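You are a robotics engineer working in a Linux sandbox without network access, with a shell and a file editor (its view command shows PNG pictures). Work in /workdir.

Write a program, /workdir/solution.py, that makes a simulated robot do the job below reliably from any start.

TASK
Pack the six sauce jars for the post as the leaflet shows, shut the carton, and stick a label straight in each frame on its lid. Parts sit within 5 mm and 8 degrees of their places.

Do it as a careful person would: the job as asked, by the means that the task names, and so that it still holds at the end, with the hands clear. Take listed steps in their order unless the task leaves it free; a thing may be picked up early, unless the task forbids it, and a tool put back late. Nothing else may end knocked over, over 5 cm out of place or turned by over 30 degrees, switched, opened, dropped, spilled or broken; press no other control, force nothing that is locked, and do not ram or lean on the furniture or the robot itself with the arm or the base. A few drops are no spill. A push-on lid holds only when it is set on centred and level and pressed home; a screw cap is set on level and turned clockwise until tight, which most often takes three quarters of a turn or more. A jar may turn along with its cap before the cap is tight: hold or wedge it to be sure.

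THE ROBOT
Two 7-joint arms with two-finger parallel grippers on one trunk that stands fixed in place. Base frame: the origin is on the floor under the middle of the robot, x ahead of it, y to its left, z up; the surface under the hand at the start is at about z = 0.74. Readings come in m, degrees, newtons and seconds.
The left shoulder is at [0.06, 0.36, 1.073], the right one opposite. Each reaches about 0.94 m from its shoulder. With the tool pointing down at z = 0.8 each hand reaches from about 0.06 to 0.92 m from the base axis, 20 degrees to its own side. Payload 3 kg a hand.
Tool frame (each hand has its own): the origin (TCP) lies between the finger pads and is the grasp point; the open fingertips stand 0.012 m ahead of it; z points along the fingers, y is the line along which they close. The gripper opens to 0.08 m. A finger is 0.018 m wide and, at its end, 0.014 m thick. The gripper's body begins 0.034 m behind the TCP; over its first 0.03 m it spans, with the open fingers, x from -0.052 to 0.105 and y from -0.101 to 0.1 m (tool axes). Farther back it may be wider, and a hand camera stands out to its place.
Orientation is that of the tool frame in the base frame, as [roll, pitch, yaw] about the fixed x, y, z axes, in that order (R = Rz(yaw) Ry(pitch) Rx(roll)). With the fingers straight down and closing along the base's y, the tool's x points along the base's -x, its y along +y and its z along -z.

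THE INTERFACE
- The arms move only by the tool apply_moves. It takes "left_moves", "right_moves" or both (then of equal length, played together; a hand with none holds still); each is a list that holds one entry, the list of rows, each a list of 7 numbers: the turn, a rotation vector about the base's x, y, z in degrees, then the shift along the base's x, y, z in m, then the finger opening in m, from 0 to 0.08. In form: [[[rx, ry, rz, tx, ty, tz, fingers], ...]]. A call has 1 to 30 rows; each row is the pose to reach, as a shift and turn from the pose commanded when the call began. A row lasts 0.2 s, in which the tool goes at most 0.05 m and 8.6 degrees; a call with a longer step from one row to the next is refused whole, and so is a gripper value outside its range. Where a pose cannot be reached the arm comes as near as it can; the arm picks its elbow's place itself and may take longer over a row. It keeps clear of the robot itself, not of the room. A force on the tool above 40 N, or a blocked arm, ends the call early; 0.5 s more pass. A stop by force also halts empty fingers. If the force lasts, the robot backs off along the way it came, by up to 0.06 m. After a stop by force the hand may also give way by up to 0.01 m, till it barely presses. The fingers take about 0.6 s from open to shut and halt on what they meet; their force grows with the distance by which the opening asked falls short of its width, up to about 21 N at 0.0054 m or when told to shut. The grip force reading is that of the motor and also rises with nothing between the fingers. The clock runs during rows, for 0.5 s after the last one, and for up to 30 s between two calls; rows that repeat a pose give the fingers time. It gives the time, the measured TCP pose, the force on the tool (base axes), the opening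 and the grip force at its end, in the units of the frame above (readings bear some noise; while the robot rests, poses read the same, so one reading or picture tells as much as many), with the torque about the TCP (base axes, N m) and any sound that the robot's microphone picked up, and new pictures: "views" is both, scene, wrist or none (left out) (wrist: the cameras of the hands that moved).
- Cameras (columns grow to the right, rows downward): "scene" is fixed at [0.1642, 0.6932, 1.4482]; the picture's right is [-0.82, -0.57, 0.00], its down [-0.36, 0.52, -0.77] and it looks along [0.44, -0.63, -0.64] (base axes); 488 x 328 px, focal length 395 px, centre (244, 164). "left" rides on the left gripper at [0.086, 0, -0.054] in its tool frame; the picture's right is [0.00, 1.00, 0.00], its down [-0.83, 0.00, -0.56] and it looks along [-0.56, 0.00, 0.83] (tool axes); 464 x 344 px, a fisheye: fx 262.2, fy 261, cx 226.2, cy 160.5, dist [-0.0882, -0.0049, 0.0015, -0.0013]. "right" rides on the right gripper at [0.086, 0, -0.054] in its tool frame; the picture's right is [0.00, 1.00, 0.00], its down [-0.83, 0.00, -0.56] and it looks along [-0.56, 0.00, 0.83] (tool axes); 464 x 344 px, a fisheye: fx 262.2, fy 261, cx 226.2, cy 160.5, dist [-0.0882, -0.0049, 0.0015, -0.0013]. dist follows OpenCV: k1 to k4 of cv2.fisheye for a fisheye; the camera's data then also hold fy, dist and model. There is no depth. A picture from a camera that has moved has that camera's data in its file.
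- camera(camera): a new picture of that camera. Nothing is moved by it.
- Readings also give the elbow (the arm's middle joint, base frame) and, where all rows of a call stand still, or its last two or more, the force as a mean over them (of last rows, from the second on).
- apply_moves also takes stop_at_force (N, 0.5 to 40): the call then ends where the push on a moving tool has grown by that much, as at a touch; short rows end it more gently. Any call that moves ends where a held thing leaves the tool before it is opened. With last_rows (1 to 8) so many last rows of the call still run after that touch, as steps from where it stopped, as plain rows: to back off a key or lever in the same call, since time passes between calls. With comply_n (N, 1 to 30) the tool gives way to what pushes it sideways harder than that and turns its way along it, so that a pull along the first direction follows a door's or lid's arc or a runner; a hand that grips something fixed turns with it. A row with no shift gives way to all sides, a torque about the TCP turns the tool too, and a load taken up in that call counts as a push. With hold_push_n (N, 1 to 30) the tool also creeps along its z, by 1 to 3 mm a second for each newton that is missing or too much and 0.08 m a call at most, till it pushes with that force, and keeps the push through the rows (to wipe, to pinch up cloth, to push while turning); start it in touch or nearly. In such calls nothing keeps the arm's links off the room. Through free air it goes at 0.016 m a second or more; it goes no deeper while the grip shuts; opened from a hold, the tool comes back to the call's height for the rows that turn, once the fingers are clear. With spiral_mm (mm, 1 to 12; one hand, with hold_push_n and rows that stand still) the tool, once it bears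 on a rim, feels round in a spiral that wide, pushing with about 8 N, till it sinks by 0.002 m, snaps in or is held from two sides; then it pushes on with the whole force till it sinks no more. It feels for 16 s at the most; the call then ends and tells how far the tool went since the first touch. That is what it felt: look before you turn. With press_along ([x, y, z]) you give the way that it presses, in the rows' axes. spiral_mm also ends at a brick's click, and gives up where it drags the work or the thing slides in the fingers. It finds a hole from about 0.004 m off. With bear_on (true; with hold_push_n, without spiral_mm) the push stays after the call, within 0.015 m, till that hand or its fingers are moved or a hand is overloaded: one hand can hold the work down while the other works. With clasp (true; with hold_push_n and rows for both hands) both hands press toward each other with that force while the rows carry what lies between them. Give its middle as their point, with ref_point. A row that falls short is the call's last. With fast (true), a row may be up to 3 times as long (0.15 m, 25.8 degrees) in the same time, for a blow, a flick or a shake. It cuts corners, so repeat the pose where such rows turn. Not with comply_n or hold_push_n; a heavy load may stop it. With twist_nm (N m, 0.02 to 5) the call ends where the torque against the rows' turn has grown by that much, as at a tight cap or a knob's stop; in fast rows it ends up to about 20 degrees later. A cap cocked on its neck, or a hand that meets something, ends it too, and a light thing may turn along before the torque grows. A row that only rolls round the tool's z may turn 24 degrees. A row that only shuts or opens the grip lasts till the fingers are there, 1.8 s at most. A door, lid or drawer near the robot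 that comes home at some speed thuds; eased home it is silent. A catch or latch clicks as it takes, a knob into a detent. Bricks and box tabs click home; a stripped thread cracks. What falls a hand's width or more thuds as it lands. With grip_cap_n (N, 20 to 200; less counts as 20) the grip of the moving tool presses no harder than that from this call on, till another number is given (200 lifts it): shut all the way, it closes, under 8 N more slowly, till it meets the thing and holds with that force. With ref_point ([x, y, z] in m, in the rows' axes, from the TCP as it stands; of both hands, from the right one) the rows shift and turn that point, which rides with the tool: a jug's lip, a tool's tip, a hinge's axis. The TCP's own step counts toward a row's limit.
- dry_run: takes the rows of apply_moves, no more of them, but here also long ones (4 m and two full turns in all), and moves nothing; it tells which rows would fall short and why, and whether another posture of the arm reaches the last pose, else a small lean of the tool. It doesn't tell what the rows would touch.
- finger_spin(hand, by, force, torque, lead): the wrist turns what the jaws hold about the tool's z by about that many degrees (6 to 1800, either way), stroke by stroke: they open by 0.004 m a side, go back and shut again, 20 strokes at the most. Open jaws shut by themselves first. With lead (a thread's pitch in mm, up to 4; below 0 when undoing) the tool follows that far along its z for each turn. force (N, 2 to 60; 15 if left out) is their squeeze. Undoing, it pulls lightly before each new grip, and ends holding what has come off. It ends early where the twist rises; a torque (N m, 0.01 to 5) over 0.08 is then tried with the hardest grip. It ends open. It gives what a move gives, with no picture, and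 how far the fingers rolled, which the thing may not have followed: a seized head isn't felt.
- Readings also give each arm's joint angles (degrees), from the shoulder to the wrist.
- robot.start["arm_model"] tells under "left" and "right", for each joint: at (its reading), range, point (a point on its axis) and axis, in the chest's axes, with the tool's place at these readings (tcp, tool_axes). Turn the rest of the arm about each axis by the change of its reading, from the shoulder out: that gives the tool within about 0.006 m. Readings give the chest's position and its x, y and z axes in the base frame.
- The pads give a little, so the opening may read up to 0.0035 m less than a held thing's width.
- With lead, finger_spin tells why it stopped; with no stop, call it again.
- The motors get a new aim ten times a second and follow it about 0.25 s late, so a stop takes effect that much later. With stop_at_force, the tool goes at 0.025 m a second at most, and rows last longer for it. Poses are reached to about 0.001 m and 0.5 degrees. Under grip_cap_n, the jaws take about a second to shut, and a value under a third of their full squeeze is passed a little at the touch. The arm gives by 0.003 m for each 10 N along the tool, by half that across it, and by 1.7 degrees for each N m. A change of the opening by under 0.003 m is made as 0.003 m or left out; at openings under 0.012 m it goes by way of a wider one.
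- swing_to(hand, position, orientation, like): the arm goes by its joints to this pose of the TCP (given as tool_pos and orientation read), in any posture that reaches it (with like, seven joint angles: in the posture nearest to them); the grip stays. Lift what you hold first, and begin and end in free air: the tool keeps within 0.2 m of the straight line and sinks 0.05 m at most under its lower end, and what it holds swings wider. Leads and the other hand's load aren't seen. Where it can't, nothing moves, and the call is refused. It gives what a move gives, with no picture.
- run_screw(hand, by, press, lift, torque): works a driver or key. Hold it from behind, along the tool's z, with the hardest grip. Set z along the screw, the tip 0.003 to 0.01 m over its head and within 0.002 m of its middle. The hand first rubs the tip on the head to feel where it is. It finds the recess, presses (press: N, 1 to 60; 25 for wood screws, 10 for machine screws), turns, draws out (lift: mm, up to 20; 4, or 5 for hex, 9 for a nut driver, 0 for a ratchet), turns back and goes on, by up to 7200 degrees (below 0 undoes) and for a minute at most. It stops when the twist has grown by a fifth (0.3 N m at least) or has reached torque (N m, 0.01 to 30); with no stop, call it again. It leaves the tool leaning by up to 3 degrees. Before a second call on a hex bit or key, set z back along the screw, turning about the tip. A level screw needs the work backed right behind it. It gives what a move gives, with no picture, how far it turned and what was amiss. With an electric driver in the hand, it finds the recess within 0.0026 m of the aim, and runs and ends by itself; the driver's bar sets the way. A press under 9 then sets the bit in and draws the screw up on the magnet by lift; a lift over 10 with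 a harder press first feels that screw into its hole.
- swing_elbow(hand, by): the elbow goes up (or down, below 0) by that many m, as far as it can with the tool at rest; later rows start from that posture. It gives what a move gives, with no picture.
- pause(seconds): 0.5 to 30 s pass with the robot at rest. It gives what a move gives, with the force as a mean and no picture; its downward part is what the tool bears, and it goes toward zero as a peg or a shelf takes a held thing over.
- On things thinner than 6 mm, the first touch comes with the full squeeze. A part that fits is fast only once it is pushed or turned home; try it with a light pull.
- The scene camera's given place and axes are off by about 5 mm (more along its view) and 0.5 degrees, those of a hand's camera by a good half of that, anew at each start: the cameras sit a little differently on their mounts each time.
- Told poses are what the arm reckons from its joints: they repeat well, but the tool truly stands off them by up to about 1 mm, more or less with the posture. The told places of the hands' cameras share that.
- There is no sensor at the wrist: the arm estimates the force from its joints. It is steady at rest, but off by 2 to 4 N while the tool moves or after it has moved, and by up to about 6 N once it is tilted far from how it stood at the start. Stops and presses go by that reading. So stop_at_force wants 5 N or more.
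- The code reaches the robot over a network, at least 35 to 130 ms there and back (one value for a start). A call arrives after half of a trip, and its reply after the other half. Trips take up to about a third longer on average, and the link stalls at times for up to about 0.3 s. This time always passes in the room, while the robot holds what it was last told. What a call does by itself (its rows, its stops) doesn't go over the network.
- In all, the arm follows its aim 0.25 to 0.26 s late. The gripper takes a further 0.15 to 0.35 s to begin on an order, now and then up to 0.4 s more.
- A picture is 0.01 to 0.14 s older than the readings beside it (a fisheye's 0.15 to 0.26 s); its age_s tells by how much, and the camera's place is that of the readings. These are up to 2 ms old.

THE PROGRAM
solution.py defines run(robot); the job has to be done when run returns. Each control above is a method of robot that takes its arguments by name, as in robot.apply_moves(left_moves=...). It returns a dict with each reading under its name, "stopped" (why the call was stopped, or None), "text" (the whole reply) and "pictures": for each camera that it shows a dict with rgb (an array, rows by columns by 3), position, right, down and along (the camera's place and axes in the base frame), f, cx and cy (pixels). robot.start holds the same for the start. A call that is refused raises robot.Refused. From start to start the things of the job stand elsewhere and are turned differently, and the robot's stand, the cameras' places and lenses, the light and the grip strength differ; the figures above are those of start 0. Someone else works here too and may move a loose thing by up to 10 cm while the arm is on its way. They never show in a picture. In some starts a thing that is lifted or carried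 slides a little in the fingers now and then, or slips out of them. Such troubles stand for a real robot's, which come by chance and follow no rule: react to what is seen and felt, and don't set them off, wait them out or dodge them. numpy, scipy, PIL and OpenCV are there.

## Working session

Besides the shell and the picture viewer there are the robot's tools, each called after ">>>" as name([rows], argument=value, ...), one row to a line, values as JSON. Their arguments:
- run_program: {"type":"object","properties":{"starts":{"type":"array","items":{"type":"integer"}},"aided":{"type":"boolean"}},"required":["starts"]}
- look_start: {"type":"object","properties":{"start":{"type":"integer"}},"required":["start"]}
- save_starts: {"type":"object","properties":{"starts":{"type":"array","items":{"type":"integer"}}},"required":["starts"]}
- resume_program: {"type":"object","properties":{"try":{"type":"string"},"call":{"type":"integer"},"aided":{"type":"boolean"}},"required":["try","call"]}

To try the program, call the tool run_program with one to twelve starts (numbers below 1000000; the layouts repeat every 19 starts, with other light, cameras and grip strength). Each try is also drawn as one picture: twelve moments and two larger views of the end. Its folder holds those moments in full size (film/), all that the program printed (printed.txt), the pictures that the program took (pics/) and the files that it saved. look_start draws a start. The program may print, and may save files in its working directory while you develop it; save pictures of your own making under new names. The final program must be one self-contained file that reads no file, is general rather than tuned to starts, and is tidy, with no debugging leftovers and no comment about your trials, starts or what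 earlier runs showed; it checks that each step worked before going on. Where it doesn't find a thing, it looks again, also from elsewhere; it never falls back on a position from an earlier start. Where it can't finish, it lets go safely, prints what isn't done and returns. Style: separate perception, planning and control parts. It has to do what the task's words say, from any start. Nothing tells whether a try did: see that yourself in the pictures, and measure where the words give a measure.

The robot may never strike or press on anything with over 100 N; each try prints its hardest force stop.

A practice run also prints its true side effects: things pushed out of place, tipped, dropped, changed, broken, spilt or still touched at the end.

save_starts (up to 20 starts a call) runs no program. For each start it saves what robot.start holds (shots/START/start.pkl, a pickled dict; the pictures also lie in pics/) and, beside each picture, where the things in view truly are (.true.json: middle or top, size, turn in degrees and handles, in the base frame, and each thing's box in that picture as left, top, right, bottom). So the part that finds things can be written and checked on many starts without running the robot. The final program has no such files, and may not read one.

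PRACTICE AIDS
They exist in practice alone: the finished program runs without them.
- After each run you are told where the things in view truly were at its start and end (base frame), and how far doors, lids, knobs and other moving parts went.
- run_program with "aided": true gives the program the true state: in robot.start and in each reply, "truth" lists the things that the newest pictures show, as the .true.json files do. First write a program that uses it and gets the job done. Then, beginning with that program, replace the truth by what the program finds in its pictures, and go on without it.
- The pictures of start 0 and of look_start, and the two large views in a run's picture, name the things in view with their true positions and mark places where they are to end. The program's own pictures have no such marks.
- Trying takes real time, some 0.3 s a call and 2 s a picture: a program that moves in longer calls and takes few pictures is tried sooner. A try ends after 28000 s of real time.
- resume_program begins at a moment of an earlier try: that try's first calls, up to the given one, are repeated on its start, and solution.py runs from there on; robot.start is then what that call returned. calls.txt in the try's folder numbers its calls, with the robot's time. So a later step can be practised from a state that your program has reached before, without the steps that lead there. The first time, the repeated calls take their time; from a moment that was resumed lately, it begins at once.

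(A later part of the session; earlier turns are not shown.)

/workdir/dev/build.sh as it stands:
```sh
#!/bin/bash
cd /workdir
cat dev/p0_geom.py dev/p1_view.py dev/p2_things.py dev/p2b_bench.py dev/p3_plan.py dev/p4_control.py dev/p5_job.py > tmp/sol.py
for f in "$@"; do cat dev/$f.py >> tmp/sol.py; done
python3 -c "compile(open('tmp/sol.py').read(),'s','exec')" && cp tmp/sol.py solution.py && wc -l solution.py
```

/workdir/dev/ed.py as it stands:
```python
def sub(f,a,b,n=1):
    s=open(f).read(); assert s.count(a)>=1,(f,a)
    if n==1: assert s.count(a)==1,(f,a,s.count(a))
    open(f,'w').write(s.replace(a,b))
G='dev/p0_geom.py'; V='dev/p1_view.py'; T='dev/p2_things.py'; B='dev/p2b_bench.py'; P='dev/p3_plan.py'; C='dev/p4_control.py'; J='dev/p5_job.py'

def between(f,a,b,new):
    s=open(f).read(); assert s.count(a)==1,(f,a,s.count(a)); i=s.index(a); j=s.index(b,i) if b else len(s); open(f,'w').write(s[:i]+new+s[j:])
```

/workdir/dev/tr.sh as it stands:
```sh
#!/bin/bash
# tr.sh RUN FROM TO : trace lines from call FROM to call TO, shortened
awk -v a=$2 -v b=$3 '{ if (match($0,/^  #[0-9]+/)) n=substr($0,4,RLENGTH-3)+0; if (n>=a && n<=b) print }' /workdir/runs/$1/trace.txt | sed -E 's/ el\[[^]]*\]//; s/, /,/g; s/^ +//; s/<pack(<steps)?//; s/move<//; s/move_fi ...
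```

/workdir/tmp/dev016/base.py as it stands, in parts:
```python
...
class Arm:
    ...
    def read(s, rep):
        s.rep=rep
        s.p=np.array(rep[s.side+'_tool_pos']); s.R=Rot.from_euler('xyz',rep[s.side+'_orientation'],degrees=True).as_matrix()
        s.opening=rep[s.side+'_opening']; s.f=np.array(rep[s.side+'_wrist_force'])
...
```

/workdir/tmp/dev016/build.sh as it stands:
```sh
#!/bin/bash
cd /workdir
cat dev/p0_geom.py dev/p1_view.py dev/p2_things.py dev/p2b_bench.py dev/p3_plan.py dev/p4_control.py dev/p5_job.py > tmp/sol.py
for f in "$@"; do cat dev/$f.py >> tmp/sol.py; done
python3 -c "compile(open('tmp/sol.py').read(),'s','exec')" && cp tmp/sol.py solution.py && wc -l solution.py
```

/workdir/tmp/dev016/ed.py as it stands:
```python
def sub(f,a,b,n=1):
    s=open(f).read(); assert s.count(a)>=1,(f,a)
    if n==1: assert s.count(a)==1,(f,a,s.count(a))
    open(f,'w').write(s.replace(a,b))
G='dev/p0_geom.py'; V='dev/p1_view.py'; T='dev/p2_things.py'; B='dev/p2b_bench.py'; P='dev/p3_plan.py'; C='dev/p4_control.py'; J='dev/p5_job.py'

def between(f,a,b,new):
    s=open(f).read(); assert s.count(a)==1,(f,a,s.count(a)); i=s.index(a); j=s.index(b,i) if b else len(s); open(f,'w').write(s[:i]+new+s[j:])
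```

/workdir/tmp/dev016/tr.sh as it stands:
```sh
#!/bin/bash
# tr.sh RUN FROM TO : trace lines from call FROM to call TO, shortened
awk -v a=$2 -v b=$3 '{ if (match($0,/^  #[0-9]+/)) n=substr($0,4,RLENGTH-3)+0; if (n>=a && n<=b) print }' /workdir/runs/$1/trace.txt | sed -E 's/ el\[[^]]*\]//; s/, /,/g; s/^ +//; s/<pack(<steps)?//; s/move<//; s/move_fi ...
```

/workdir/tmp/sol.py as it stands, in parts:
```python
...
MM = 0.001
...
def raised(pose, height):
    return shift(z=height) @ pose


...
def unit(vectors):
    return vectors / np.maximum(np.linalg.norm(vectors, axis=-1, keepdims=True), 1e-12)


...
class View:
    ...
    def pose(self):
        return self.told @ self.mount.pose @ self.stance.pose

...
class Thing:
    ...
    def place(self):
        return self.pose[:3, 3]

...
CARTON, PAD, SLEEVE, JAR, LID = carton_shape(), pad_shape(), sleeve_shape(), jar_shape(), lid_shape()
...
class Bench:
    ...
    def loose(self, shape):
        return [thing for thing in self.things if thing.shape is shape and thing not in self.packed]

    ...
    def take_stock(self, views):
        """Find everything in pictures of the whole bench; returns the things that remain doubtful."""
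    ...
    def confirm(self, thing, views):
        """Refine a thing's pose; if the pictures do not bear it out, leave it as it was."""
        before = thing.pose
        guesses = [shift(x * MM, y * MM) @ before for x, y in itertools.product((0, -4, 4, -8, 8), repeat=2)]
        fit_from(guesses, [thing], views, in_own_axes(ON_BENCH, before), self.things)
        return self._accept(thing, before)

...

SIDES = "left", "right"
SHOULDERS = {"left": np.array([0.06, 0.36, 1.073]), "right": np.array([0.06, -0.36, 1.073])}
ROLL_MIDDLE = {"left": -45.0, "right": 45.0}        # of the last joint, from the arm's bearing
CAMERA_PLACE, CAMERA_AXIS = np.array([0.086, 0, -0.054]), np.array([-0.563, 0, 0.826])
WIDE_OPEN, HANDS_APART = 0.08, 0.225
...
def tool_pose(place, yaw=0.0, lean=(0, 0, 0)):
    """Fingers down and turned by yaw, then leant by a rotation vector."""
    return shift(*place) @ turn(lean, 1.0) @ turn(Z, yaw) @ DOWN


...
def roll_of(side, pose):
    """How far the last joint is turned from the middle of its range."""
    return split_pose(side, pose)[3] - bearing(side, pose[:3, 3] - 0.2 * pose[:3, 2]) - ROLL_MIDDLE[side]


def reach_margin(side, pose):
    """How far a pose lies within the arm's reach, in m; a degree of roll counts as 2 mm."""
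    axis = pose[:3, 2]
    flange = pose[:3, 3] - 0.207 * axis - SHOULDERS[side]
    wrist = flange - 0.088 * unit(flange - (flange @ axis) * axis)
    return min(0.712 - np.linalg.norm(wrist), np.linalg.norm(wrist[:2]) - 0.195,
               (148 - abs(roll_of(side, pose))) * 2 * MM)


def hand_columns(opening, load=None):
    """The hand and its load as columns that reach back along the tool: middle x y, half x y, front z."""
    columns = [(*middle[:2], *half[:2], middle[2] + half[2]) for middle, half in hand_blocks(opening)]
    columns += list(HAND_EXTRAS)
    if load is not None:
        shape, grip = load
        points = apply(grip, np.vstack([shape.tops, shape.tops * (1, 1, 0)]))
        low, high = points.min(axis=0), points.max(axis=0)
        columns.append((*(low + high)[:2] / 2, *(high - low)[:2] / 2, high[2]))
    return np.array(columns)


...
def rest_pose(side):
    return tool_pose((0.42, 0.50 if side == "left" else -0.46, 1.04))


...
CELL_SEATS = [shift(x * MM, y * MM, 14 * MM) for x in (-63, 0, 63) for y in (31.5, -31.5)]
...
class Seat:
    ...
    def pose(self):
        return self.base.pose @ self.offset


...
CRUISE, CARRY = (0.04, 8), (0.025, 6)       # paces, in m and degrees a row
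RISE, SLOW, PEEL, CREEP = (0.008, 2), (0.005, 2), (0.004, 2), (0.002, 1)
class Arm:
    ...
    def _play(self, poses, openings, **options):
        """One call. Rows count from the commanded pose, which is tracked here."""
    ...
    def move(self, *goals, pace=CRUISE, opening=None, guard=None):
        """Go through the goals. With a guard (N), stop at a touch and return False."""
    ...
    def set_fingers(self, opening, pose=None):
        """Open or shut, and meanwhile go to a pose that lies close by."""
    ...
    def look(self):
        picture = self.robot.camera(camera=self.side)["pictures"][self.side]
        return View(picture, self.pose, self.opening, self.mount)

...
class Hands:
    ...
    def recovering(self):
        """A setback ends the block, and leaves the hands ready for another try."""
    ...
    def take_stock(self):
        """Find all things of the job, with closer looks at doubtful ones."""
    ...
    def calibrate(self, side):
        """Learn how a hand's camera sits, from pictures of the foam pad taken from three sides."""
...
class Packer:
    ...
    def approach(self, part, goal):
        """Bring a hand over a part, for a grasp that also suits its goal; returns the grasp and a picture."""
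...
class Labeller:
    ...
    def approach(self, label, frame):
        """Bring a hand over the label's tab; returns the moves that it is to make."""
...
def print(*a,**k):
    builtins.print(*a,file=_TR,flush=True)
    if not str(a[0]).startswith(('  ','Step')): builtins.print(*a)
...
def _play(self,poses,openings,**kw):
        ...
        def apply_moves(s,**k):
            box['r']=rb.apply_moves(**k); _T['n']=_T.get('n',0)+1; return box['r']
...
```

```bash
cd /workdir && for r in 032_start47 032_start48; do for n in $(grep -B1 "slipped out" runs/$r/trace.txt | grep -o "^  #[0-9]*" | tr -d '# '); do echo "== $r $n"; dev/tr.sh $r $((n-3)) $((n+5)) 260 | grep -v PIC; done; done; grep -h "set_fingers<pick" runs/032*/trace.txt runs/021*/trace.txt | grep -E "op0.04[5-9]|op0.05" | grep -o "op0.* gf[0-9.]*" | awk '{printf "%s %s; ", $1, $2}'
```

```text
== 032_start47 187
#184 t404.6 r pick<fetch n10 [341.5 -99.7 784.9 | 180 0.1 -104.9] e[-0.4,-0.1,-0.1] F[1.3,-0.9,1.1] op0.0681 gf0.0 
#185 t405.9 r set_fingers<pick<fetch n2 [341.3 -99.6 785.4 | 180 0.1 -104.9] e[-0.5,0,0.4] F[1.0,-0.9,2.8] op0.0485 gf1.8 
#186 t407.9 r pick<fetch n7 [342.0 -99.6 804.5 | 180 0.1 -105.0] e[0.4,0,-0.6] F[0.6,-0.4,0.4] op0.0485 gf1.8 
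#187 t409.7 r travel<carry n21 [365.1 -74.9 864.9 | 180 0.2 -107.5] e[-219.6,-230.1,-0.1] F[-0.8,-2.5,-0.2] op0.0478 gf0.0 ['stopped in row 6 (right hand): the held thing left the tool; the commanded pose is now the measured one']
Setback: the sleeve slipped out of the fingers.
#188 t410.9 r set_fingers<back_off<recovering n2 [365.2 -75.3 864.7 | 180 0.2 -107.5] e[0.1,-0.4,-0.2] F[-0.5,-2.6,-0.2] op0.0619 gf0.0 
#189 t412.3 r back_off<recovering n4 [365.5 -75.4 874.8 | 180 0.2 -107.5] e[0.3,-0.1,0.1] F[-0.1,-0.2,1.2] op0.0619 gf0.0 
#190 t413.7 l back_off<recovering n4 [419.9 500.1 1049.8 | 180 0.1 179.9] e[0.1,-0.4,-0.1] F[0.3,-0.3,1.8] op0.08 gf0.0 
confirm sleeve -> True sup 0.85/67 [354.2 -82.4 740.0 | 0 0 72.5] moved [-10.5 8.3 0 | 0 0 0.0] TRUE-est [-0.2,-1.6,0] yaw 0.0
#192 t424.0 r travel<approach n6 [354.3 -82.6 865.4 | 180 -0.1 -122.5] e[0.1,-0.2,0.4] F[0.2,0.7,0.3] op0.0679 gf0.0 
== 032_start47 235
#232 t519.3 r pick<fetch n10 [372.3 -182.7 784.4 | 180 -0.3 -150.1] e[-0.2,-0.1,-0.6] F[-2.4,-1.8,0.1] op0.0685 gf0.1 
#233 t520.4 r set_fingers<pick<fetch n2 [372.3 -182.7 784.7 | 180 0 -150.1] e[-0.2,-0.1,-0.1] F[-3.0,-2.0,1.2] op0.046 gf2.8 ['stopped in row 2 (right hand): the held thing left the tool; the commanded pose is now the measured one']
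#234 t522.0 r set_fingers<pick<fetch n2 [372.4 -182.6 785.3 | 180 0 -150.1] e[-0.1,0,0.5] F[-2.7,-2.0,1.0] op0.046 gf3.6 
#235 t524.5 r pick<fetch n7 [372.3 -182.9 805.5 | 180 0.1 -150.2] e[-0.1,-0.3,0.5] F[-1.5,-0.9,-1.3] op0.0485 gf0.1 
Setback: the sleeve slipped out of the fingers.
#236 t525.9 r set_fingers<back_off<recovering n2 [372.3 -182.9 805.5 | 180 0.1 -150.2] e[-0.1,-0.2,0.4] F[-1.5,-1.0,-1.3] op0.0626 gf0.1 
#237 t529.3 r back_off<recovering n14 [372.7 -182.5 864.8 | 180 0.1 -150.2] e[0.4,0.4,-0.2] F[-0.5,0.6,-0.5] op0.0626 gf0.1 
#238 t530.7 l back_off<recovering n4 [420.3 500.0 1050.3 | 180 0.1 -179.9] e[0.1,-0.4,0.4] F[-0.7,1.6,0.4] op0.08 gf0.1 
confirm sleeve -> True sup 0.87/67 [372.9 -182.3 740.0 | 0 0.0 30.0] moved [0.5 0.1 0 | 0 0 0.0] TRUE-est [0.1,-0.7,0] yaw 0.0
#240 t539.3 r travel<approach n3 [372.6 -182.5 864.7 | 180 0.1 -150.2] e[-0.3,-0.2,-0.3] F[-0.4,0.6,-0.4] op0.0685 gf0.0 
== 032_start48 169
#166 t367.9 r pick<fetch n10 [350.0 -185.4 784.6 | 180 0.1 -120.0] e[-0.1,-0.1,-0.4] F[-0.8,0.9,-0.1] op0.0686 gf0.1 
#167 t369.2 r set_fingers<pick<fetch n2 [349.9 -185.4 785.1 | 180 0.2 -119.9] e[-0.2,0,0.2] F[-0.8,0.5,3.1] op0.041 gf8.7 ['stopped in row 2 (right hand): the held thing left the tool; the commanded pose is now the measured one']
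#168 t370.8 r set_fingers<pick<fetch n2 [349.9 -185.4 785.4 | 180 0.2 -119.9] e[-0.2,0,0.5] F[-1.0,0.5,1.0] op0.0479 gf3.5 
#169 t373.3 r pick<fetch n7 [349.9 -186.0 804.3 | 180 0.2 -119.8] e[-0.1,-0.6,-0.7] F[0.8,0.4,-0.6] op0.0482 gf0.1 
Setback: the sleeve slipped out of the fingers.
#170 t374.7 r set_fingers<back_off<recovering n2 [349.9 -186.0 804.3 | 180 0.2 -119.8] e[-0.1,-0.4,-0.5] F[0.7,0.2,-0.6] op0.0623 gf0.0 
#171 t378.4 r back_off<recovering n15 [350.6 -185.8 865.4 | 180 0.1 -119.8] e[0.7,0.2,0.4] F[-0.9,0.4,0.5] op0.0623 gf0.0 
#172 t379.8 l back_off<recovering n4 [419.8 500.3 1049.5 | 180 0.2 180.0] e[0.2,-0.2,-0.2] F[1.0,-0.5,-2.3] op0.0799 gf0.1 
confirm sleeve -> True sup 0.85/67 [350.1 -186.0 740.0 | 0 0.0 60.0] moved [-0.6 -0.3 0 | 0 0.0 0] TRUE-est [-0.1,0,0] yaw 0.0
#174 t389.1 r travel<approach n5 [350.6 -185.7 865.3 | 180 -0.1 -120.2] e[0.5,0.3,0.3] F[-0.4,0.9,0.2] op0.0682 gf0.1 
op0.0483 gf1.2; op0.0455 gf4.0; op0.0478 gf0.1; op0.0485 gf3.0; op0.0476 gf2.2; op0.0474 gf1.2; op0.0485 gf1.8; op0.0485 gf2.3; op0.0483 gf1.7; op0.0485 gf1.4; op0.046 gf2.8; op0.046 gf3.6; op0.046 gf3.5; op0.0469 gf2.9; op0.0464 gf2.2; op0.0477 gf3.2; op0.0475 gf0.5; op0.049 gf4.8; op0.0466 gf2.7; op0.0464 gf2.1; op0.0479 gf3.5; op0.0479 gf0.1; op0.0482 gf1.3; op0.0468 gf2.5; op0.0468 gf1.7; op0.047 gf3.1; op0.0468 gf2.7; op0.0483 gf1.4; op0.0477 gf2.2; op0.0479 gf3.2; op0.0477 gf2.7; op0.0475 gf1.8; op0.0483 gf3.7; op0.0481 gf1.8; op0.0483 gf1.8; op0.0475 gf2.0; op0.0475 gf2.3; op0.0488 gf1.5; op0.0484 gf1.8; op0.0481 gf2.9; op0.0477 gf1.3; op0.0486 gf2.4; op0.0481 gf2.8; op0.0477 gf1.8; op0.0482 gf1.6; op0.0484 gf1.6; op0.0484 gf0.1; op0.0487 gf4.1; op0.0481 gf1.8; op0.0481 gf1.9; op0.0484 gf2.5; op0.0484 gf1.5; op0.0487 gf1.9; op0.0489 gf2.0; op0.0484 gf2.2; op0.0484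 gf3.0; op0.0487 gf1.7; op0.0487 gf3.0; op0.0473 gf2.8; op0.0471 gf2.4; op0.0486 gf2.5; op0.0465 gf2.6; op0.0464 gf2.3; op0.0465 gf2.7; op0.0464 gf2.7; op0.0469 gf2.8; op0.0466 gf2.6; op0.0488 gf3.7; op0.0486 gf2.1; op0.0486 gf3.1; op0.049 gf2.4; op0.0483 gf2.1; op0.0486 gf1.7; op0.0483 gf2.5; op0.0486 gf1.0; op0.0483 gf1.3; op0.0473 gf3.6; op0.047 gf2.8; op0.0485 gf2.9; op0.0473 gf2.1; op0.0473 gf2.4; op0.0464 gf2.1; op0.0464 gf2.3; op0.047 gf2.5; op0.0468 gf1.9; op0.0488 gf2.9; op0.0491 gf3.4; op0.0488 gf4.3; op0.0488 gf2.8; op0.048 gf4.8; op0.0472 gf2.4; op0.0472 gf2.3; op0.0472 gf1.9; 
```

```bash
cd /workdir && cat > solution.py <<'EOF'
import numpy as np
def run(robot):
    def f(*ops):
        r=robot.apply_moves(right_moves=[[[0,0,0,0,0,0,o] for o in ops]])
        return '%.1f/%.1f%s'%(r['right_opening']*1000,r['right_gripper_force'],'!' if r['stopped'] else '')
    for name,stages in (('one',[(0.048,0.048)]),('two56',[(0.056,),(0.048,0.048)]),('ramp',[(0.060,0.055,0.051,0.048,0.048)])):
        out=[]
        for i in range(14):
            s=[f(*st) for st in stages][-1]
            out.append(s+'>'+f(0.048,0.048))
            f(0.068)
        print(name,' '.join(out))
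EOF
```

```text
(no output)
```

>>> resume_program(try="032_start48", call=166)

```text
start 48: the program ran to its end; ended at 554 s after 140 calls; force stops 1, the hardest at 40 N; side effects: none; picture: runs/033_start48/film.png
truly, at the start (base frame, m): jar carton middle [0.607, 0.062, 0.763], turned -91.0 degrees; foam pad middle [0.416, 0.097, 0.745], turned -106.0 degrees; long divider middle [0.476, 0.314, 0.764], turned -81.0 degrees; short divider middle [0.434, 0.307, 0.764], turned -81.0 degrees; short divider middle [0.393, 0.301, 0.764], turned -81.0 degrees; net sleeve middle [0.357, -0.066, 0.764], turned 93.0 degrees; sauce jar middle [0.536, -0.104, 0.775], turned -159.0 degrees; net sleeve middle [0.35, -0.185, 0.764], turned 109.0 degrees; sauce jar middle [0.529, -0.249, 0.775], turned 90.0 degrees; net sleeve middle [0.364, -0.272, 0.764], turned 111.0 degrees; sauce jar middle [0.523, -0.311, 0.775], turned -88.0 degrees; net sleeve middle [0.441, -0.064, 0.764], turned 152.0 degrees; sauce jar middle [0.618, -0.166, 0.775], turned 13.0 degrees; net sleeve middle [0.442, -0.169, 0.764], turned 135.0 degrees; sauce jar middle [0.69, -0.256, 0.775], turned -3.0 degrees; net sleeve middle [0.442, -0.257, 0.764], turned -175.0 degrees
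truly, at the end (base frame, m): jar carton middle [0.609, 0.06, 0.763], turned -90.0 degrees; foam pad middle [0.611, 0.06, 0.749], turned -90.0 degrees; long divider middle [0.608, 0.06, 0.771], turned -90.0 degrees; short divider middle [0.609, 0.091, 0.771], turned 0.0 degrees; short divider middle [0.608, 0.029, 0.771], turned -1.0 degrees; net sleeve middle [0.578, 0.123, 0.778], turned 46.0 degrees; sauce jar middle [0.536, -0.104, 0.775], turned -159.0 degrees; net sleeve middle [0.343, -0.187, 0.764], turned 105.0 degrees; sauce jar middle [0.529, -0.249, 0.775], turned 90.0 degrees; net sleeve middle [0.364, -0.272, 0.764], turned 111.0 degrees; sauce jar middle [0.523, -0.311, 0.775], turned -88.0 degrees; net sleeve middle [0.642, 0.122, 0.778], turned 135.0 degrees; sauce jar middle [0.618, -0.166, 0.775], turned 13.0 degrees; net sleeve middle [0.641, 0.061, 0.778], turned -180.0 degrees; sauce jar middle [0.69, -0.256, 0.775], turned -3.0 degrees; net sleeve middle [0.442, -0.257, 0.764], turned -175.0 degrees
one 48.1/0.0!>44.1/4.6 45.5/3.5!>47.5/2.7 48.8/3.1!>47.0/27.5! 46.4/4.7!>47.3/4.2 43.9/5.2!>45.4/24.5 47.2/1.1!>48.1/1.5 46.4/2.7!>46.6/3.7 45.9/4.0!>45.7/3.6 47.3/2.8!>47.3/1.9 47.9/0.9!>46.3/4.7 46.1/4.6!>48.1/1.8 45.7/2.5!>47.5/0.1 48.2/1.1!>47.3/1.9! 46.8/3.2!>46.4/1.7
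two56 48.1/0.1!>47.0/4.3 45.7/3.3!>45.2/22.7 48.1/0.0!>47.9/0.1 46.1/3.5!>41.0/8.9 46.3/2.7!>40.9/9.2 46.3/3.8!>47.2/1.9 47.9/0.1!>48.2/0.8 48.8/1.5!>47.9/0.0 41.2/10.2!>48.1/1.8 41.6/11.1!>48.1/1.5 40.9/9.1!>48.8/0.0! 47.9/0.0>47.9/0.1 47.9/0.0>47.9/0.0 47.9/0.0>47.9/0.0
ramp 48.1/0.1>48.1/0.0 48.1/0.0>48.1/0.1 48.1/0.1>48.1/0.0 48.1/0.2>48.1/0.0 48.1/0.0>48.1/0.1 48.1/0.0>48.1/0.0 48.1/0.2>48.1/0.1 48.4/0.0>48.4/0.0 48.4/0.1>48.4/0.0 48.4/0.0>48.4/0.1 48.2/0.1>48.2/0.2 48.2/0.1>48.2/0.0 48.2/0.2>48.2/0.1 48.2/0.1>48.2/0.1
```

View /workdir/runs/033_start48/film.png

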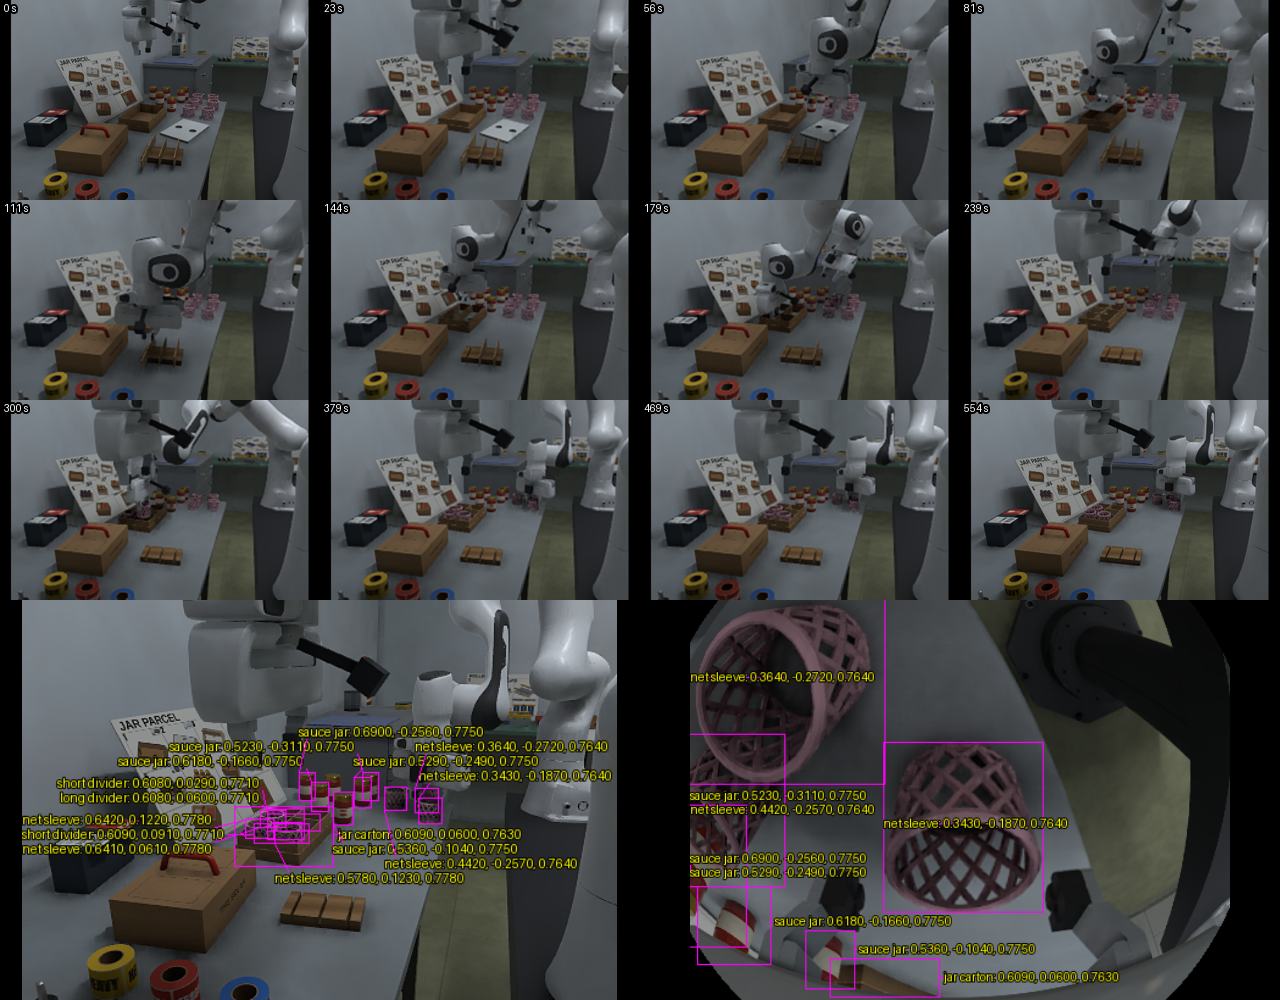

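```bash
cd /workdir && cat > solution.py <<'EOF'
import numpy as np
def run(robot):
    def f(*ops,z=0):
        r=robot.apply_moves(right_moves=[[[0,0,0,0,0,z,o] for o in ops]])
        return '%.1f/%.1f%s'%(r['right_opening']*1000,r['right_gripper_force'],'!' if r['stopped'] else '')
    for name,stages in (('51',[(0.051,0.051)]),('50',[(0.050,0.050)]),('49',[(0.049,0.049)]),('56-50',[(0.056,),(0.050,0.050)]),('56-49',[(0.056,),(0.049,0.049)])):
        out=[]
        for i in range(8):
            s=[f(*st) for st in stages][-1]
            out.append(s+'>'+f(*stages[-1]))
            f(0.068)
        print(name,' '.join(out))
EOF
```

```text
(no output)
```

>>> resume_program(try="032_start48", call=166)

```text
start 48: the program ran to its end; ended at 544 s after 136 calls; force stops 0; side effects: none; picture: runs/034_start48/film.png
truly, at the start (base frame, m): jar carton middle [0.607, 0.062, 0.763], turned -91.0 degrees; foam pad middle [0.416, 0.097, 0.745], turned -106.0 degrees; long divider middle [0.476, 0.314, 0.764], turned -81.0 degrees; short divider middle [0.434, 0.307, 0.764], turned -81.0 degrees; short divider middle [0.393, 0.301, 0.764], turned -81.0 degrees; net sleeve middle [0.357, -0.066, 0.764], turned 93.0 degrees; sauce jar middle [0.536, -0.104, 0.775], turned -159.0 degrees; net sleeve middle [0.35, -0.185, 0.764], turned 109.0 degrees; sauce jar middle [0.529, -0.249, 0.775], turned 90.0 degrees; net sleeve middle [0.364, -0.272, 0.764], turned 111.0 degrees; sauce jar middle [0.523, -0.311, 0.775], turned -88.0 degrees; net sleeve middle [0.441, -0.064, 0.764], turned 152.0 degrees; sauce jar middle [0.618, -0.166, 0.775], turned 13.0 degrees; net sleeve middle [0.442, -0.169, 0.764], turned 135.0 degrees; sauce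 jar middle [0.69, -0.256, 0.775], turned -3.0 degrees; net sleeve middle [0.442, -0.257, 0.764], turned -175.0 degrees
truly, at the end (base frame, m): jar carton middle [0.609, 0.06, 0.763], turned -90.0 degrees; foam pad middle [0.611, 0.06, 0.749], turned -90.0 degrees; long divider middle [0.608, 0.06, 0.771], turned -90.0 degrees; short divider middle [0.609, 0.091, 0.771], turned 0.0 degrees; short divider middle [0.608, 0.029, 0.771], turned -1.0 degrees; net sleeve middle [0.578, 0.123, 0.778], turned 46.0 degrees; sauce jar middle [0.536, -0.104, 0.775], turned -159.0 degrees; net sleeve middle [0.345, -0.187, 0.764], turned 105.0 degrees; sauce jar middle [0.529, -0.249, 0.775], turned 90.0 degrees; net sleeve middle [0.364, -0.272, 0.764], turned 111.0 degrees; sauce jar middle [0.523, -0.311, 0.775], turned -88.0 degrees; net sleeve middle [0.642, 0.122, 0.778], turned 135.0 degrees; sauce jar middle [0.618, -0.166, 0.775], turned 13.0 degrees; net sleeve middle [0.641, 0.061, 0.778], turned -180.0 degrees; sauce jar middle [0.69, -0.256, 0.775], turned -3.0 degrees; net sleeve middle [0.442, -0.257, 0.764], turned -175.0 degrees
51 50.6/2.0!>50.6/2.7 50.6/3.3!>50.6/4.0 50.6/2.7!>50.8/3.2 51.1/2.7>51.3/2.4 50.2/2.6>50.6/3.2 50.4/2.8!>50.0/1.7 51.8/4.0>51.8/4.6 51.8/4.2>51.8/3.8
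50 50.2/0.0!>47.7/4.6 50.0/0.1!>50.6/5.9 41.9/5.1!>50.4/2.5 50.2/0.0!>50.4/3.7 49.3/3.0!>49.7/4.3 42.5/7.5!>50.8/3.7 50.2/0.0!>50.0/0.1 49.7/2.4!>49.9/4.0
49 48.2/3.8!>48.1/2.7 41.8/9.0!>59.0/0.0 49.0/0.3!>48.8/3.1 49.0/0.3!>49.3/2.0 48.2/1.3!>49.5/2.9 49.5/0.0!>49.0/0.1 49.7/2.6!>48.4/2.4! 49.5/0.0!>41.0/5.7
56-50 50.2/0.0!>49.9/0.0 49.1/1.6!>49.3/1.8 50.4/0.1!>50.0/1.6 49.3/1.5!>49.3/1.2 50.8/1.2>50.6/1.2 50.0/0.8!>50.0/0.9 50.2/0.1!>43.7/12.7 42.7/7.4!>50.2/1.7
56-49 41.9/7.8!>41.2/5.5 42.1/9.2!>48.2/1.6 47.7/2.2!>47.5/1.9 41.8/7.7!>39.4/0.1 48.6/0.1>48.6/0.0 48.8/0.2>48.8/0.2 49.1/1.9!>49.1/1.7 41.9/8.6!>48.4/3.5
```

```bash
cd /workdir && cat > dev/xs.py <<'EOF'


def leaflet_steps(hands, flaws):
    bench, packer = hands.bench, Packer(hands)
    yield "finding the things"
    hands.take_stock()
    for side in reversed(SIDES):
        hands.calibrate(side)
    res={}
    for part in sorted(bench.loose(SLEEVE),key=lambda t:-t.place[0])[:5]:
        goal=bench.parcel.pose@CELL_SEATS[2]
        with hands.recovering():
            for rep in range(2):
              for op in (51.5,51,50,48):
                g,view=packer.approach(part,goal) if op==51.5 else (g,None)
                arm=hands.busy
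                if op!=51.5: arm.move(raised(part.pose@g,0.03),pace=CARRY)
                bench.confirm(part,[arm.look()]); tool=part.pose@g
                arm.move(raised(tool,0.02),tool,pace=RISE)
                def st(): return '%.1f/%.1f%s'%(arm.opening*1000,arm.squeeze,'!' if arm.stopped else '')
                arm.set_fingers(op*MM); s=st()
                arm._play([raised(tool,z) for z in (.004,.008,.012,.012,.012,.012)],[op*MM]*6); s+='>'+st()
                arm._play([raised(tool,0.012)]*4,[op*MM]*4); s+='>'+st()
                arm._play([raised(tool,z) for z in (.008,.004,0,0)],[op*MM]*4)
                arm.set_fingers(0.068); res.setdefault(op,[]).append(arm.side[0]+s)
              arm.move(raised(tool,0.08),pace=CARRY)
    for op,v in res.items(): print('R',op,' '.join(v))
EOF
dev/build.sh tail xs
```

```text
2029 solution.py
```

>>> run_program(starts=[47,53], aided=true)

```text
start 47: the program ran to its end; ended at 572 s after 395 calls; force stops 0; side effects: none; picture: runs/035_start47/film.png
truly, at the start (base frame, m): jar carton middle [0.615, 0.16, 0.763], turned -89.0 degrees; foam pad middle [0.416, 0.18, 0.745], turned -103.0 degrees; long divider middle [0.459, 0.421, 0.764], turned -68.0 degrees; short divider middle [0.42, 0.405, 0.764], turned -68.0 degrees; short divider middle [0.381, 0.39, 0.764], turned -68.0 degrees; net sleeve middle [0.36, 0.014, 0.764], turned 97.0 degrees; sauce jar middle [0.566, -0.003, 0.775], turned -138.0 degrees; net sleeve middle [0.342, -0.101, 0.764], turned -3.0 degrees; sauce jar middle [0.542, -0.104, 0.775], turned -127.0 degrees; net sleeve middle [0.373, -0.183, 0.764], turned -7.0 degrees; sauce jar middle [0.545, -0.194, 0.775], turned 142.0 degrees; net sleeve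 middle [0.445, 0.021, 0.764], turned 93.0 degrees; sauce jar middle [0.651, -0.011, 0.775], turned -81.0 degrees; net sleeve middle [0.43, -0.075, 0.764], turned 149.0 degrees; sauce jar middle [0.642, -0.082, 0.775], turned -54.0 degrees; net sleeve middle [0.449, -0.188, 0.764], turned -173.0 degrees
truly, at the end (base frame, m): jar carton middle [0.615, 0.16, 0.763], turned -89.0 degrees; foam pad middle [0.416, 0.18, 0.745], turned -103.0 degrees; long divider middle [0.459, 0.421, 0.764], turned -68.0 degrees; short divider middle [0.42, 0.405, 0.764], turned -68.0 degrees; short divider middle [0.381, 0.39, 0.764], turned -68.0 degrees; net sleeve middle [0.357, 0.009, 0.764], turned 97.0 degrees; sauce jar middle [0.566, -0.003, 0.775], turned -138.0 degrees; net sleeve middle [0.342, -0.101, 0.764], turned -3.0 degrees; sauce jar middle [0.542, -0.104, 0.775], turned -127.0 degrees; net sleeve middle [0.37, -0.19, 0.764], turned 0.0 degrees; sauce jar middle [0.545, -0.194, 0.775], turned 142.0 degrees; net sleeve middle [0.443, 0.015, 0.764], turned 90.0 degrees; sauce jar middle [0.651, -0.011, 0.775], turned -81.0 degrees; net sleeve middle [0.43, -0.076, 0.764], turned 143.0 degrees; sauce jar middle [0.642, -0.082, 0.775], turned -54.0 degrees; net sleeve middle [0.45, -0.195, 0.764], turned -180.0 degrees
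R 51.5 l50.6/2.3>50.6/2.3>50.6/1.8 l51.7/2.1>52.0/2.7>52.0/1.9 l51.7/1.6>51.7/1.8>52.2/2.7 l51.7/2.4>52.2/3.4>51.7/2.4 l51.7/1.2>51.7/0.8>51.7/0.4 l51.7/2.8>51.7/2.6>51.7/2.4 l51.7/1.2>52.0/1.2>51.7/0.6 l51.7/0.3>51.7/0.6>51.7/1.0 l51.5/1.0>51.7/2.1!>51.5/0.7 l50.6/0.7>50.6/1.1>50.6/1.4
R 51 l51.5/3.0>51.3/1.7!>51.3/1.1! l51.7/3.7>52.0/3.8>51.5/2.2 l51.7/3.8>51.5/2.7>51.7/3.3 l51.3/5.4>51.3/5.0>51.3/5.4 l51.3/1.8>51.1/1.4!>51.1/2.0 l51.5/2.4>51.5/2.1>51.5/2.8 l51.1/1.2>51.1/1.3>51.3/1.8 l51.1/1.3>51.3/1.6>51.5/3.5 l51.1/0.4>51.1/0.4!>51.1/0.8 l50.4/1.0>50.4/0.5>50.4/1.0
R 50 l50.4/2.5>50.1/2.0!>50.1/1.6 l50.4/3.2>50.4/2.9>50.4/3.2 l50.6/3.6>50.8/4.4>51.1/5.5 l51.3/5.1>51.3/4.9>51.5/5.4 l49.2/2.2>49.2/2.8>49.2/2.6 l49.9/2.0!>50.1/3.2>50.1/2.6! l49.5/1.2>49.9/4.1>49.5/1.2 l50.4/2.9>50.8/3.7>50.8/4.6 l49.2/1.3>49.2/1.1>49.2/1.5 l49.9/0.4>49.9/1.2>49.9/1.1
R 48 l48.5/3.2>48.3/2.4>48.3/1.6 l49.0/4.3>49.5/5.5>49.0/4.6 l49.2/5.4>48.8/3.4>48.8/3.8 l49.0/4.9>49.5/6.3>49.0/5.3 l47.6/4.4>46.9/1.6>46.9/1.8 l47.4/2.7>48.1/5.3>47.4/3.5 l46.0/4.4>49.0/1.5>48.3/1.7 l48.5/3.5>49.0/4.6>48.8/4.1 l47.8/1.7>47.8/1.3>47.8/1.7 l48.3/1.9>48.3/1.4>48.3/2.0
The parcel is packed, shut and labelled.
cpu 30.012611661

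start 53: the program ran to its end; ended at 612 s after 394 calls; force stops 1, the hardest at 40 N; side effects: none; picture: runs/035_start53/film.png
truly, at the start (base frame, m): jar carton middle [0.653, 0.1, 0.763], turned -91.0 degrees; foam pad middle [0.423, 0.09, 0.745], turned -96.0 degrees; long divider middle [0.503, 0.292, 0.764], turned -83.0 degrees; short divider middle [0.462, 0.287, 0.764], turned -83.0 degrees; short divider middle [0.42, 0.282, 0.764], turned -83.0 degrees; net sleeve middle [0.408, -0.074, 0.764], turned 174.0 degrees; sauce jar middle [0.653, -0.05, 0.775], turned -96.0 degrees; net sleeve middle [0.497, -0.055, 0.764], turned -36.0 degrees; sauce jar middle [0.668, -0.171, 0.775], turned -175.0 degrees; net sleeve middle [0.418, -0.23, 0.764], turned 124.0 degrees; sauce jar middle [0.596, -0.169, 0.775], turned -107.0 degrees; net sleeve middle [0.582, -0.055, 0.764], turned -174.0 degrees; sauce jar middle [0.721, -0.073, 0.775], turned -160.0 degrees; net sleeve middle [0.506, -0.151, 0.764], turned 158.0 degrees; sauce jar middle [0.819, -0.231, 0.775], turned -11.0 degrees; net sleeve middle [0.502, -0.23, 0.764], turned 175.0 degrees
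truly, at the end (base frame, m): jar carton middle [0.653, 0.1, 0.763], turned -91.0 degrees; foam pad middle [0.423, 0.09, 0.745], turned -96.0 degrees; long divider middle [0.503, 0.292, 0.764], turned -83.0 degrees; short divider middle [0.462, 0.287, 0.764], turned -83.0 degrees; short divider middle [0.42, 0.282, 0.764], turned -83.0 degrees; net sleeve middle [0.408, -0.074, 0.764], turned 174.0 degrees; sauce jar middle [0.653, -0.05, 0.775], turned -96.0 degrees; net sleeve middle [0.494, -0.054, 0.764], turned -39.0 degrees; sauce jar middle [0.668, -0.171, 0.775], turned -175.0 degrees; net sleeve middle [0.418, -0.233, 0.764], turned 127.0 degrees; sauce jar middle [0.596, -0.169, 0.775], turned -107.0 degrees; net sleeve middle [0.578, -0.055, 0.764], turned -180.0 degrees; sauce jar middle [0.721, -0.073, 0.775], turned -160.0 degrees; net sleeve middle [0.473, -0.12, 0.764], turned 150.0 degrees; sauce jar middle [0.819, -0.231, 0.775], turned -11.0 degrees; net sleeve middle [0.501, -0.231, 0.764], turned 172.0 degrees
R 51.5 r51.0/1.8>50.8/0.7>50.7/0.8 r51.4/1.0>51.4/0.6>51.4/0.5 r51.7/0.0>51.7/0.0>51.7/0.0 r46.8/10.9>52.6/2.9>52.8/3.0 r51.9/1.3>52.4/1.9>52.6/3.0 r52.2/3.0>52.4/2.8>52.6/3.6 r51.9/0.8>52.4/2.1>52.2/0.9 r51.0/1.8>51.4/2.5>51.1/1.5 r51.0/2.0>51.1/3.0>51.2/2.2 r51.7/0.0>52.2/1.9>52.8/3.8
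R 51 r44.7/7.0!>51.9/1.6>51.8/1.6 r50.7/2.6>51.1/2.9>50.8/2.0 r50.8/0.0>50.7/0.1>50.7/0.0 r51.7/1.9>52.4/2.5>52.4/3.3 r49.4/3.9>51.1/0.5>51.1/0.7 r52.9/4.7>52.9/4.3>52.9/4.1 r51.5/1.8>51.9/2.5>51.4/1.0 r51.8/2.0>51.7/1.1>51.7/1.9 r51.7/1.9>51.9/2.1>51.9/2.6 r52.4/3.1>52.1/2.6>52.5/3.5
R 50 r50.7/2.6>50.7/1.9>51.0/2.7 r51.9/3.6>51.2/4.8>51.2/4.9 r49.7/0.1>49.7/0.2>49.7/0.1 r51.4/4.2>51.2/5.3>51.0/3.6 r50.3/1.1>51.0/2.8>51.1/3.3 r50.4/1.0>50.8/2.1>51.5/3.1 r50.0/1.7>50.7/3.2!>49.8/1.6 r50.4/1.4>50.4/1.9>50.4/2.2 r50.1/1.8>50.3/1.8>50.3/1.0 r51.2/3.8>51.9/5.8>51.8/5.3
R 48 r49.3/3.1>49.6/3.9>49.1/2.1 r50.0/6.1>49.8/4.7>49.6/4.2 r47.7/0.1>47.7/0.0>47.7/0.1 r49.1/3.3>49.8/5.3>49.6/4.2 r48.2/2.4>47.9/1.3>47.9/1.8 r48.6/1.8>48.4/1.0>48.4/1.5 r48.0/1.5>47.7/1.7!>47.7/1.4 r49.0/2.3>48.7/1.7>48.6/1.6 r48.2/1.7>47.9/1.4!>47.9/1.7 r48.9/3.0>48.9/2.1>49.4/3.7
The parcel is packed, shut and labelled.
cpu 34.549740697
```

```bash
cd /workdir && cat > tmp/e.py <<'EOF'
exec(open('dev/ed.py').read())
sub(P,'''ROLL_MIDDLE = {''','''REST_PLACES = {"left": np.array([0.42, 0.50, 1.04]), "right": np.array([0.42, -0.46, 1.04])}
ROLL_MIDDLE = {''')
between(P,"def reach_margin(side, pose):","def hand_columns",'''def distance_to_resting(side, place):
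    """How far a place lies from an arm at rest, as seen from above."""
    arm, way = (REST_PLACES[side] - SHOULDERS[side])[:2], (place - SHOULDERS[side])[:2]
    return np.linalg.norm(way - np.clip(way @ arm / (arm @ arm), 0, 1) * arm)


def reach_margin(side, pose):
    """How far a pose lies within the arm's reach and from the other arm, in m; a degree of roll counts as 2 mm."""
    axis = pose[:3, 2]
    flange = pose[:3, 3] - 0.207 * axis
    outward = flange - SHOULDERS[side]
    wrist = outward - 0.088 * unit(outward - (outward @ axis) * axis)
    return min(0.712 - np.linalg.norm(wrist), np.linalg.norm(wrist[:2]) - 0.195,
               distance_to_resting(OTHER_SIDE[side], flange) - HANDS_APART, (148 - abs(roll_of(side, pose))) * 2 * MM)


''')
sub(P,'''SIDES = "left", "right"
''','''SIDES = "left", "right"
OTHER_SIDE = dict(zip(SIDES, reversed(SIDES)))
''')
sub(P,'''    return tool_pose((0.42, 0.50 if side == "left" else -0.46, 1.04))''','''    return tool_pose(REST_PLACES[side])''')
EOF
python3 tmp/e.py && dev/build.sh && (python3 dev/t9.py 0 1 2 3 4 5 6 7 8 9 > tmp/t9a.txt & python3 dev/t9.py 10 11 12 13 14 15 16 17 18 > tmp/t9b.txt; wait; cat tmp/t9a.txt tmp/t9b.txt)
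```

```text
1914 solution.py
 0 |foa l23/6(0,14) |lon l7/21(50,33) |sho l7/16(28,33) l8/8(28,30) |net r18/4 r18/4 r27/4 r22/4 r13/4 r83/4 |sau r26/3 r27/3 r26/3 r27/3 r31/3 r99/3 |lid l46/22 (60, 0) (60, 0) 25s
 1 |foa l3/7(0,15) |lon l7/18(-50,33) |sho l5/16(28,30) l8/16(28,30) |net r13/4 r29/4 r9/4 r30/4 r27/4 r84/4 |sau r22/3 r26/3 r27/3 r31/3 r99/3 r9/2t8 |lid l64/22 (55, 0) (55, 0) 21s
 2 |foa l34/6(0,14) |lon l7/18(-50,33)V |sho l7/16(28,33) l8/8(-28,30) |net l10/4 l31/4 l16/4 r18/4 r31/4 r14/4 |sau l19/2t8 l23/3 r12/2t16 r21/3 r31/3 r78/3 |lid l66/22 (60, 0) (60, 0) 26s
 3 |foa l25/6(0,14) |lon l10/14(68,30) |sho l8/11(-28,30) l8/11(-28,30) |net l13/4 r13/4 r26/4 r31/4 r29/4 r83/4 |sau r16/2t8 r27/3 r27/3 r19/3 r31/3 r40/3 |lid l46/22 (60, 0) (60, 0) 26s
 4 |foa l22/6(0,14) |lon l8/18(0,30) |sho l8/10(-28,30) l8/14(28,30) |net r18/4 r22/4 r12/4 r30/4 r31/4 r84/4 |sau l30/3 r16/3 r27/3 r21/3 r27/3 r56/3 |lid l95/22 (60, 0) (60, 0) 25s
 5 |foa l3/7(0,15) |lon l7/21(50,33) |sho l8/11(40,30) NONE[0.3  0.38] |net r18/4 r30/4 r31/4 r9/4 r12/4 r82/4t16 |sau r16/3 r25/3 r24/3 r16/3 r31/3 r99/3 |lid l54/22 (60, 0) (60, 0) 32s
 6 |foa l30/6(0,14) |lon l7/21(0,33) |sho l8/16(28,30) l8/16(28,30) |net r12/4 r25/4 r9/4 r30/4 r23/4 r83/4 |sau r22/3 r27/3 r26/3 r31/3 r99/3 r34/3 |lid l55/22 (60, 0) (60, 0) 26s
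 7 |foa l11/6(0,14) |lon l9/14(68,30) |sho l8/11(-40,30) NONE[0.33 0.36] |net l14/4 r31/4 r12/4 r31/4 r13/4 r30/4t8 |sau r18/2t8 r27/3 r10/3 r25/3 r31/3 r99/3 |lid l44/22 (60, 0) (60, 0) 39s
 8 |foa l3/7(0,15) |lon l7/18(0,33) |sho l8/11(-28,30) l8/8(-28,30) |net l16/4 l31/4 l18/4 l49/4 l21/4 r73/4 |sau l23/3 r18/2t16 l16/2t8 r34/2t16 r99/2t16 r7/2t32V |lid l44/22 (60, 0) (60, 0) 26s
 9 |foa l22/6(0,14) |lon l9/14(-68,30) |sho l8/16(28,30) l8/14(28,30) |net l18/4 l31/4 l26/4 r31/4 r22/4 r70/4 |sau l22/3 l11/3 l17/3 r27/3 r28/3 r97/3 |lid l67/22 (60, 0) (60, 0) 38s
10 |foa l15/6(0,14) |lon l7/21(0,33) |sho l8/16(28,30) l8/16(28,30) |net r18/4 r31/4 r9/4 r28/4 r13/4 r70/4 |sau r23/3 r22/3 r15/3 r27/3 r28/3 r99/3 |lid l87/22 (60, 0) (60, 0) 26s
11 |foa l4/6(0,14) |lon l7/21(0,33) |sho l8/16(-28,30) l8/15(-28,30) |net r15/4 r28/4 r16/4 r28/4 r13/4 r80/4 |sau r26/3 r12/3 r27/3 r27/3 r85/3 r21/3 |lid l53/22 (60, 0) (60, 0) 23s
12 |foa l3/7(0,15) |lon l7/21(0,33) |sho l8/12(-28,30) l8/8(28,30) |net r20/4 r9/4 r25/4 r31/4 r13/4 r77/4 |sau r17/3 r21/3 r14/3 r27/3 r31/3 r99/3 |lid l50/22 (60, 0) (60, 0) 22s
13 |foa l11/6(0,14) |lon l9/13(68,30) |sho l8/16(28,30) l8/16(-28,30) |net l9/4 r31/4 r13/4 r23/4 r8/4 r13/4 |sau r25/3 r25/3 r23/3 r31/3 r31/3 r99/3 |lid l66/22 (60, 0) (60, -16) 25s
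14 |foa l23/6(0,14) |lon l9/14(68,30) |sho l8/16(28,30) l8/11(28,30) |net r13/4 r31/4 r18/4 r21/3t8 r35/4 r76/4t16 |sau r27/3 r22/3 r23/3 r27/3 r30/3 r21/3 |lid l66/22 (60, 0) (60, 0) 25s
15 |foa l23/6(0,14) |lon l7/21(14,33) |sho l7/14(28,33) l8/8(-28,30) |net l9/4 r24/4 r13/4 r46/4 r31/4 r88/4 |sau l17/3 r24/3 r27/3 r37/3 r36/3 r30/3 |lid l57/22 (60, 0) (60, 0) 30s
16 |foa l17/6(0,14) |lon l6/21(-28,33) |sho l8/12(-40,30) l8/16(-28,30) |net l18/4 r13/4 r31/4 r24/4 r31/4 r95/4 |sau r16/2t8 r27/3 r29/3 r21/3 r99/3 r10/2t16H174 |lid l67/22 (60, 0) (60, -8) 32s
17 |foa l22/6(0,14) |lon l7/18(-28,33)V |sho l7/14(28,33) l8/16(28,30) |net r16/4 r13/4 r25/4 r22/4 r31/4 r83/4 |sau r18/3 r27/3 r27/3 r31/3 r99/3 r10/3 |lid l46/22 (60, 0) (60, 0) 28s
18 |foa l3/7(0,15) |lon l9/14(-68,30) |sho l8/11(-28,30) l8/8(-28,30) |net l15/4 r9/4 l35/4 r31/4 r13/4 r83/4 |sau r12/2t16 r27/3 r15/2t8 r28/3 r48/3 r99/3 |lid l44/22 (60, 0) (60, 0) 27s
```

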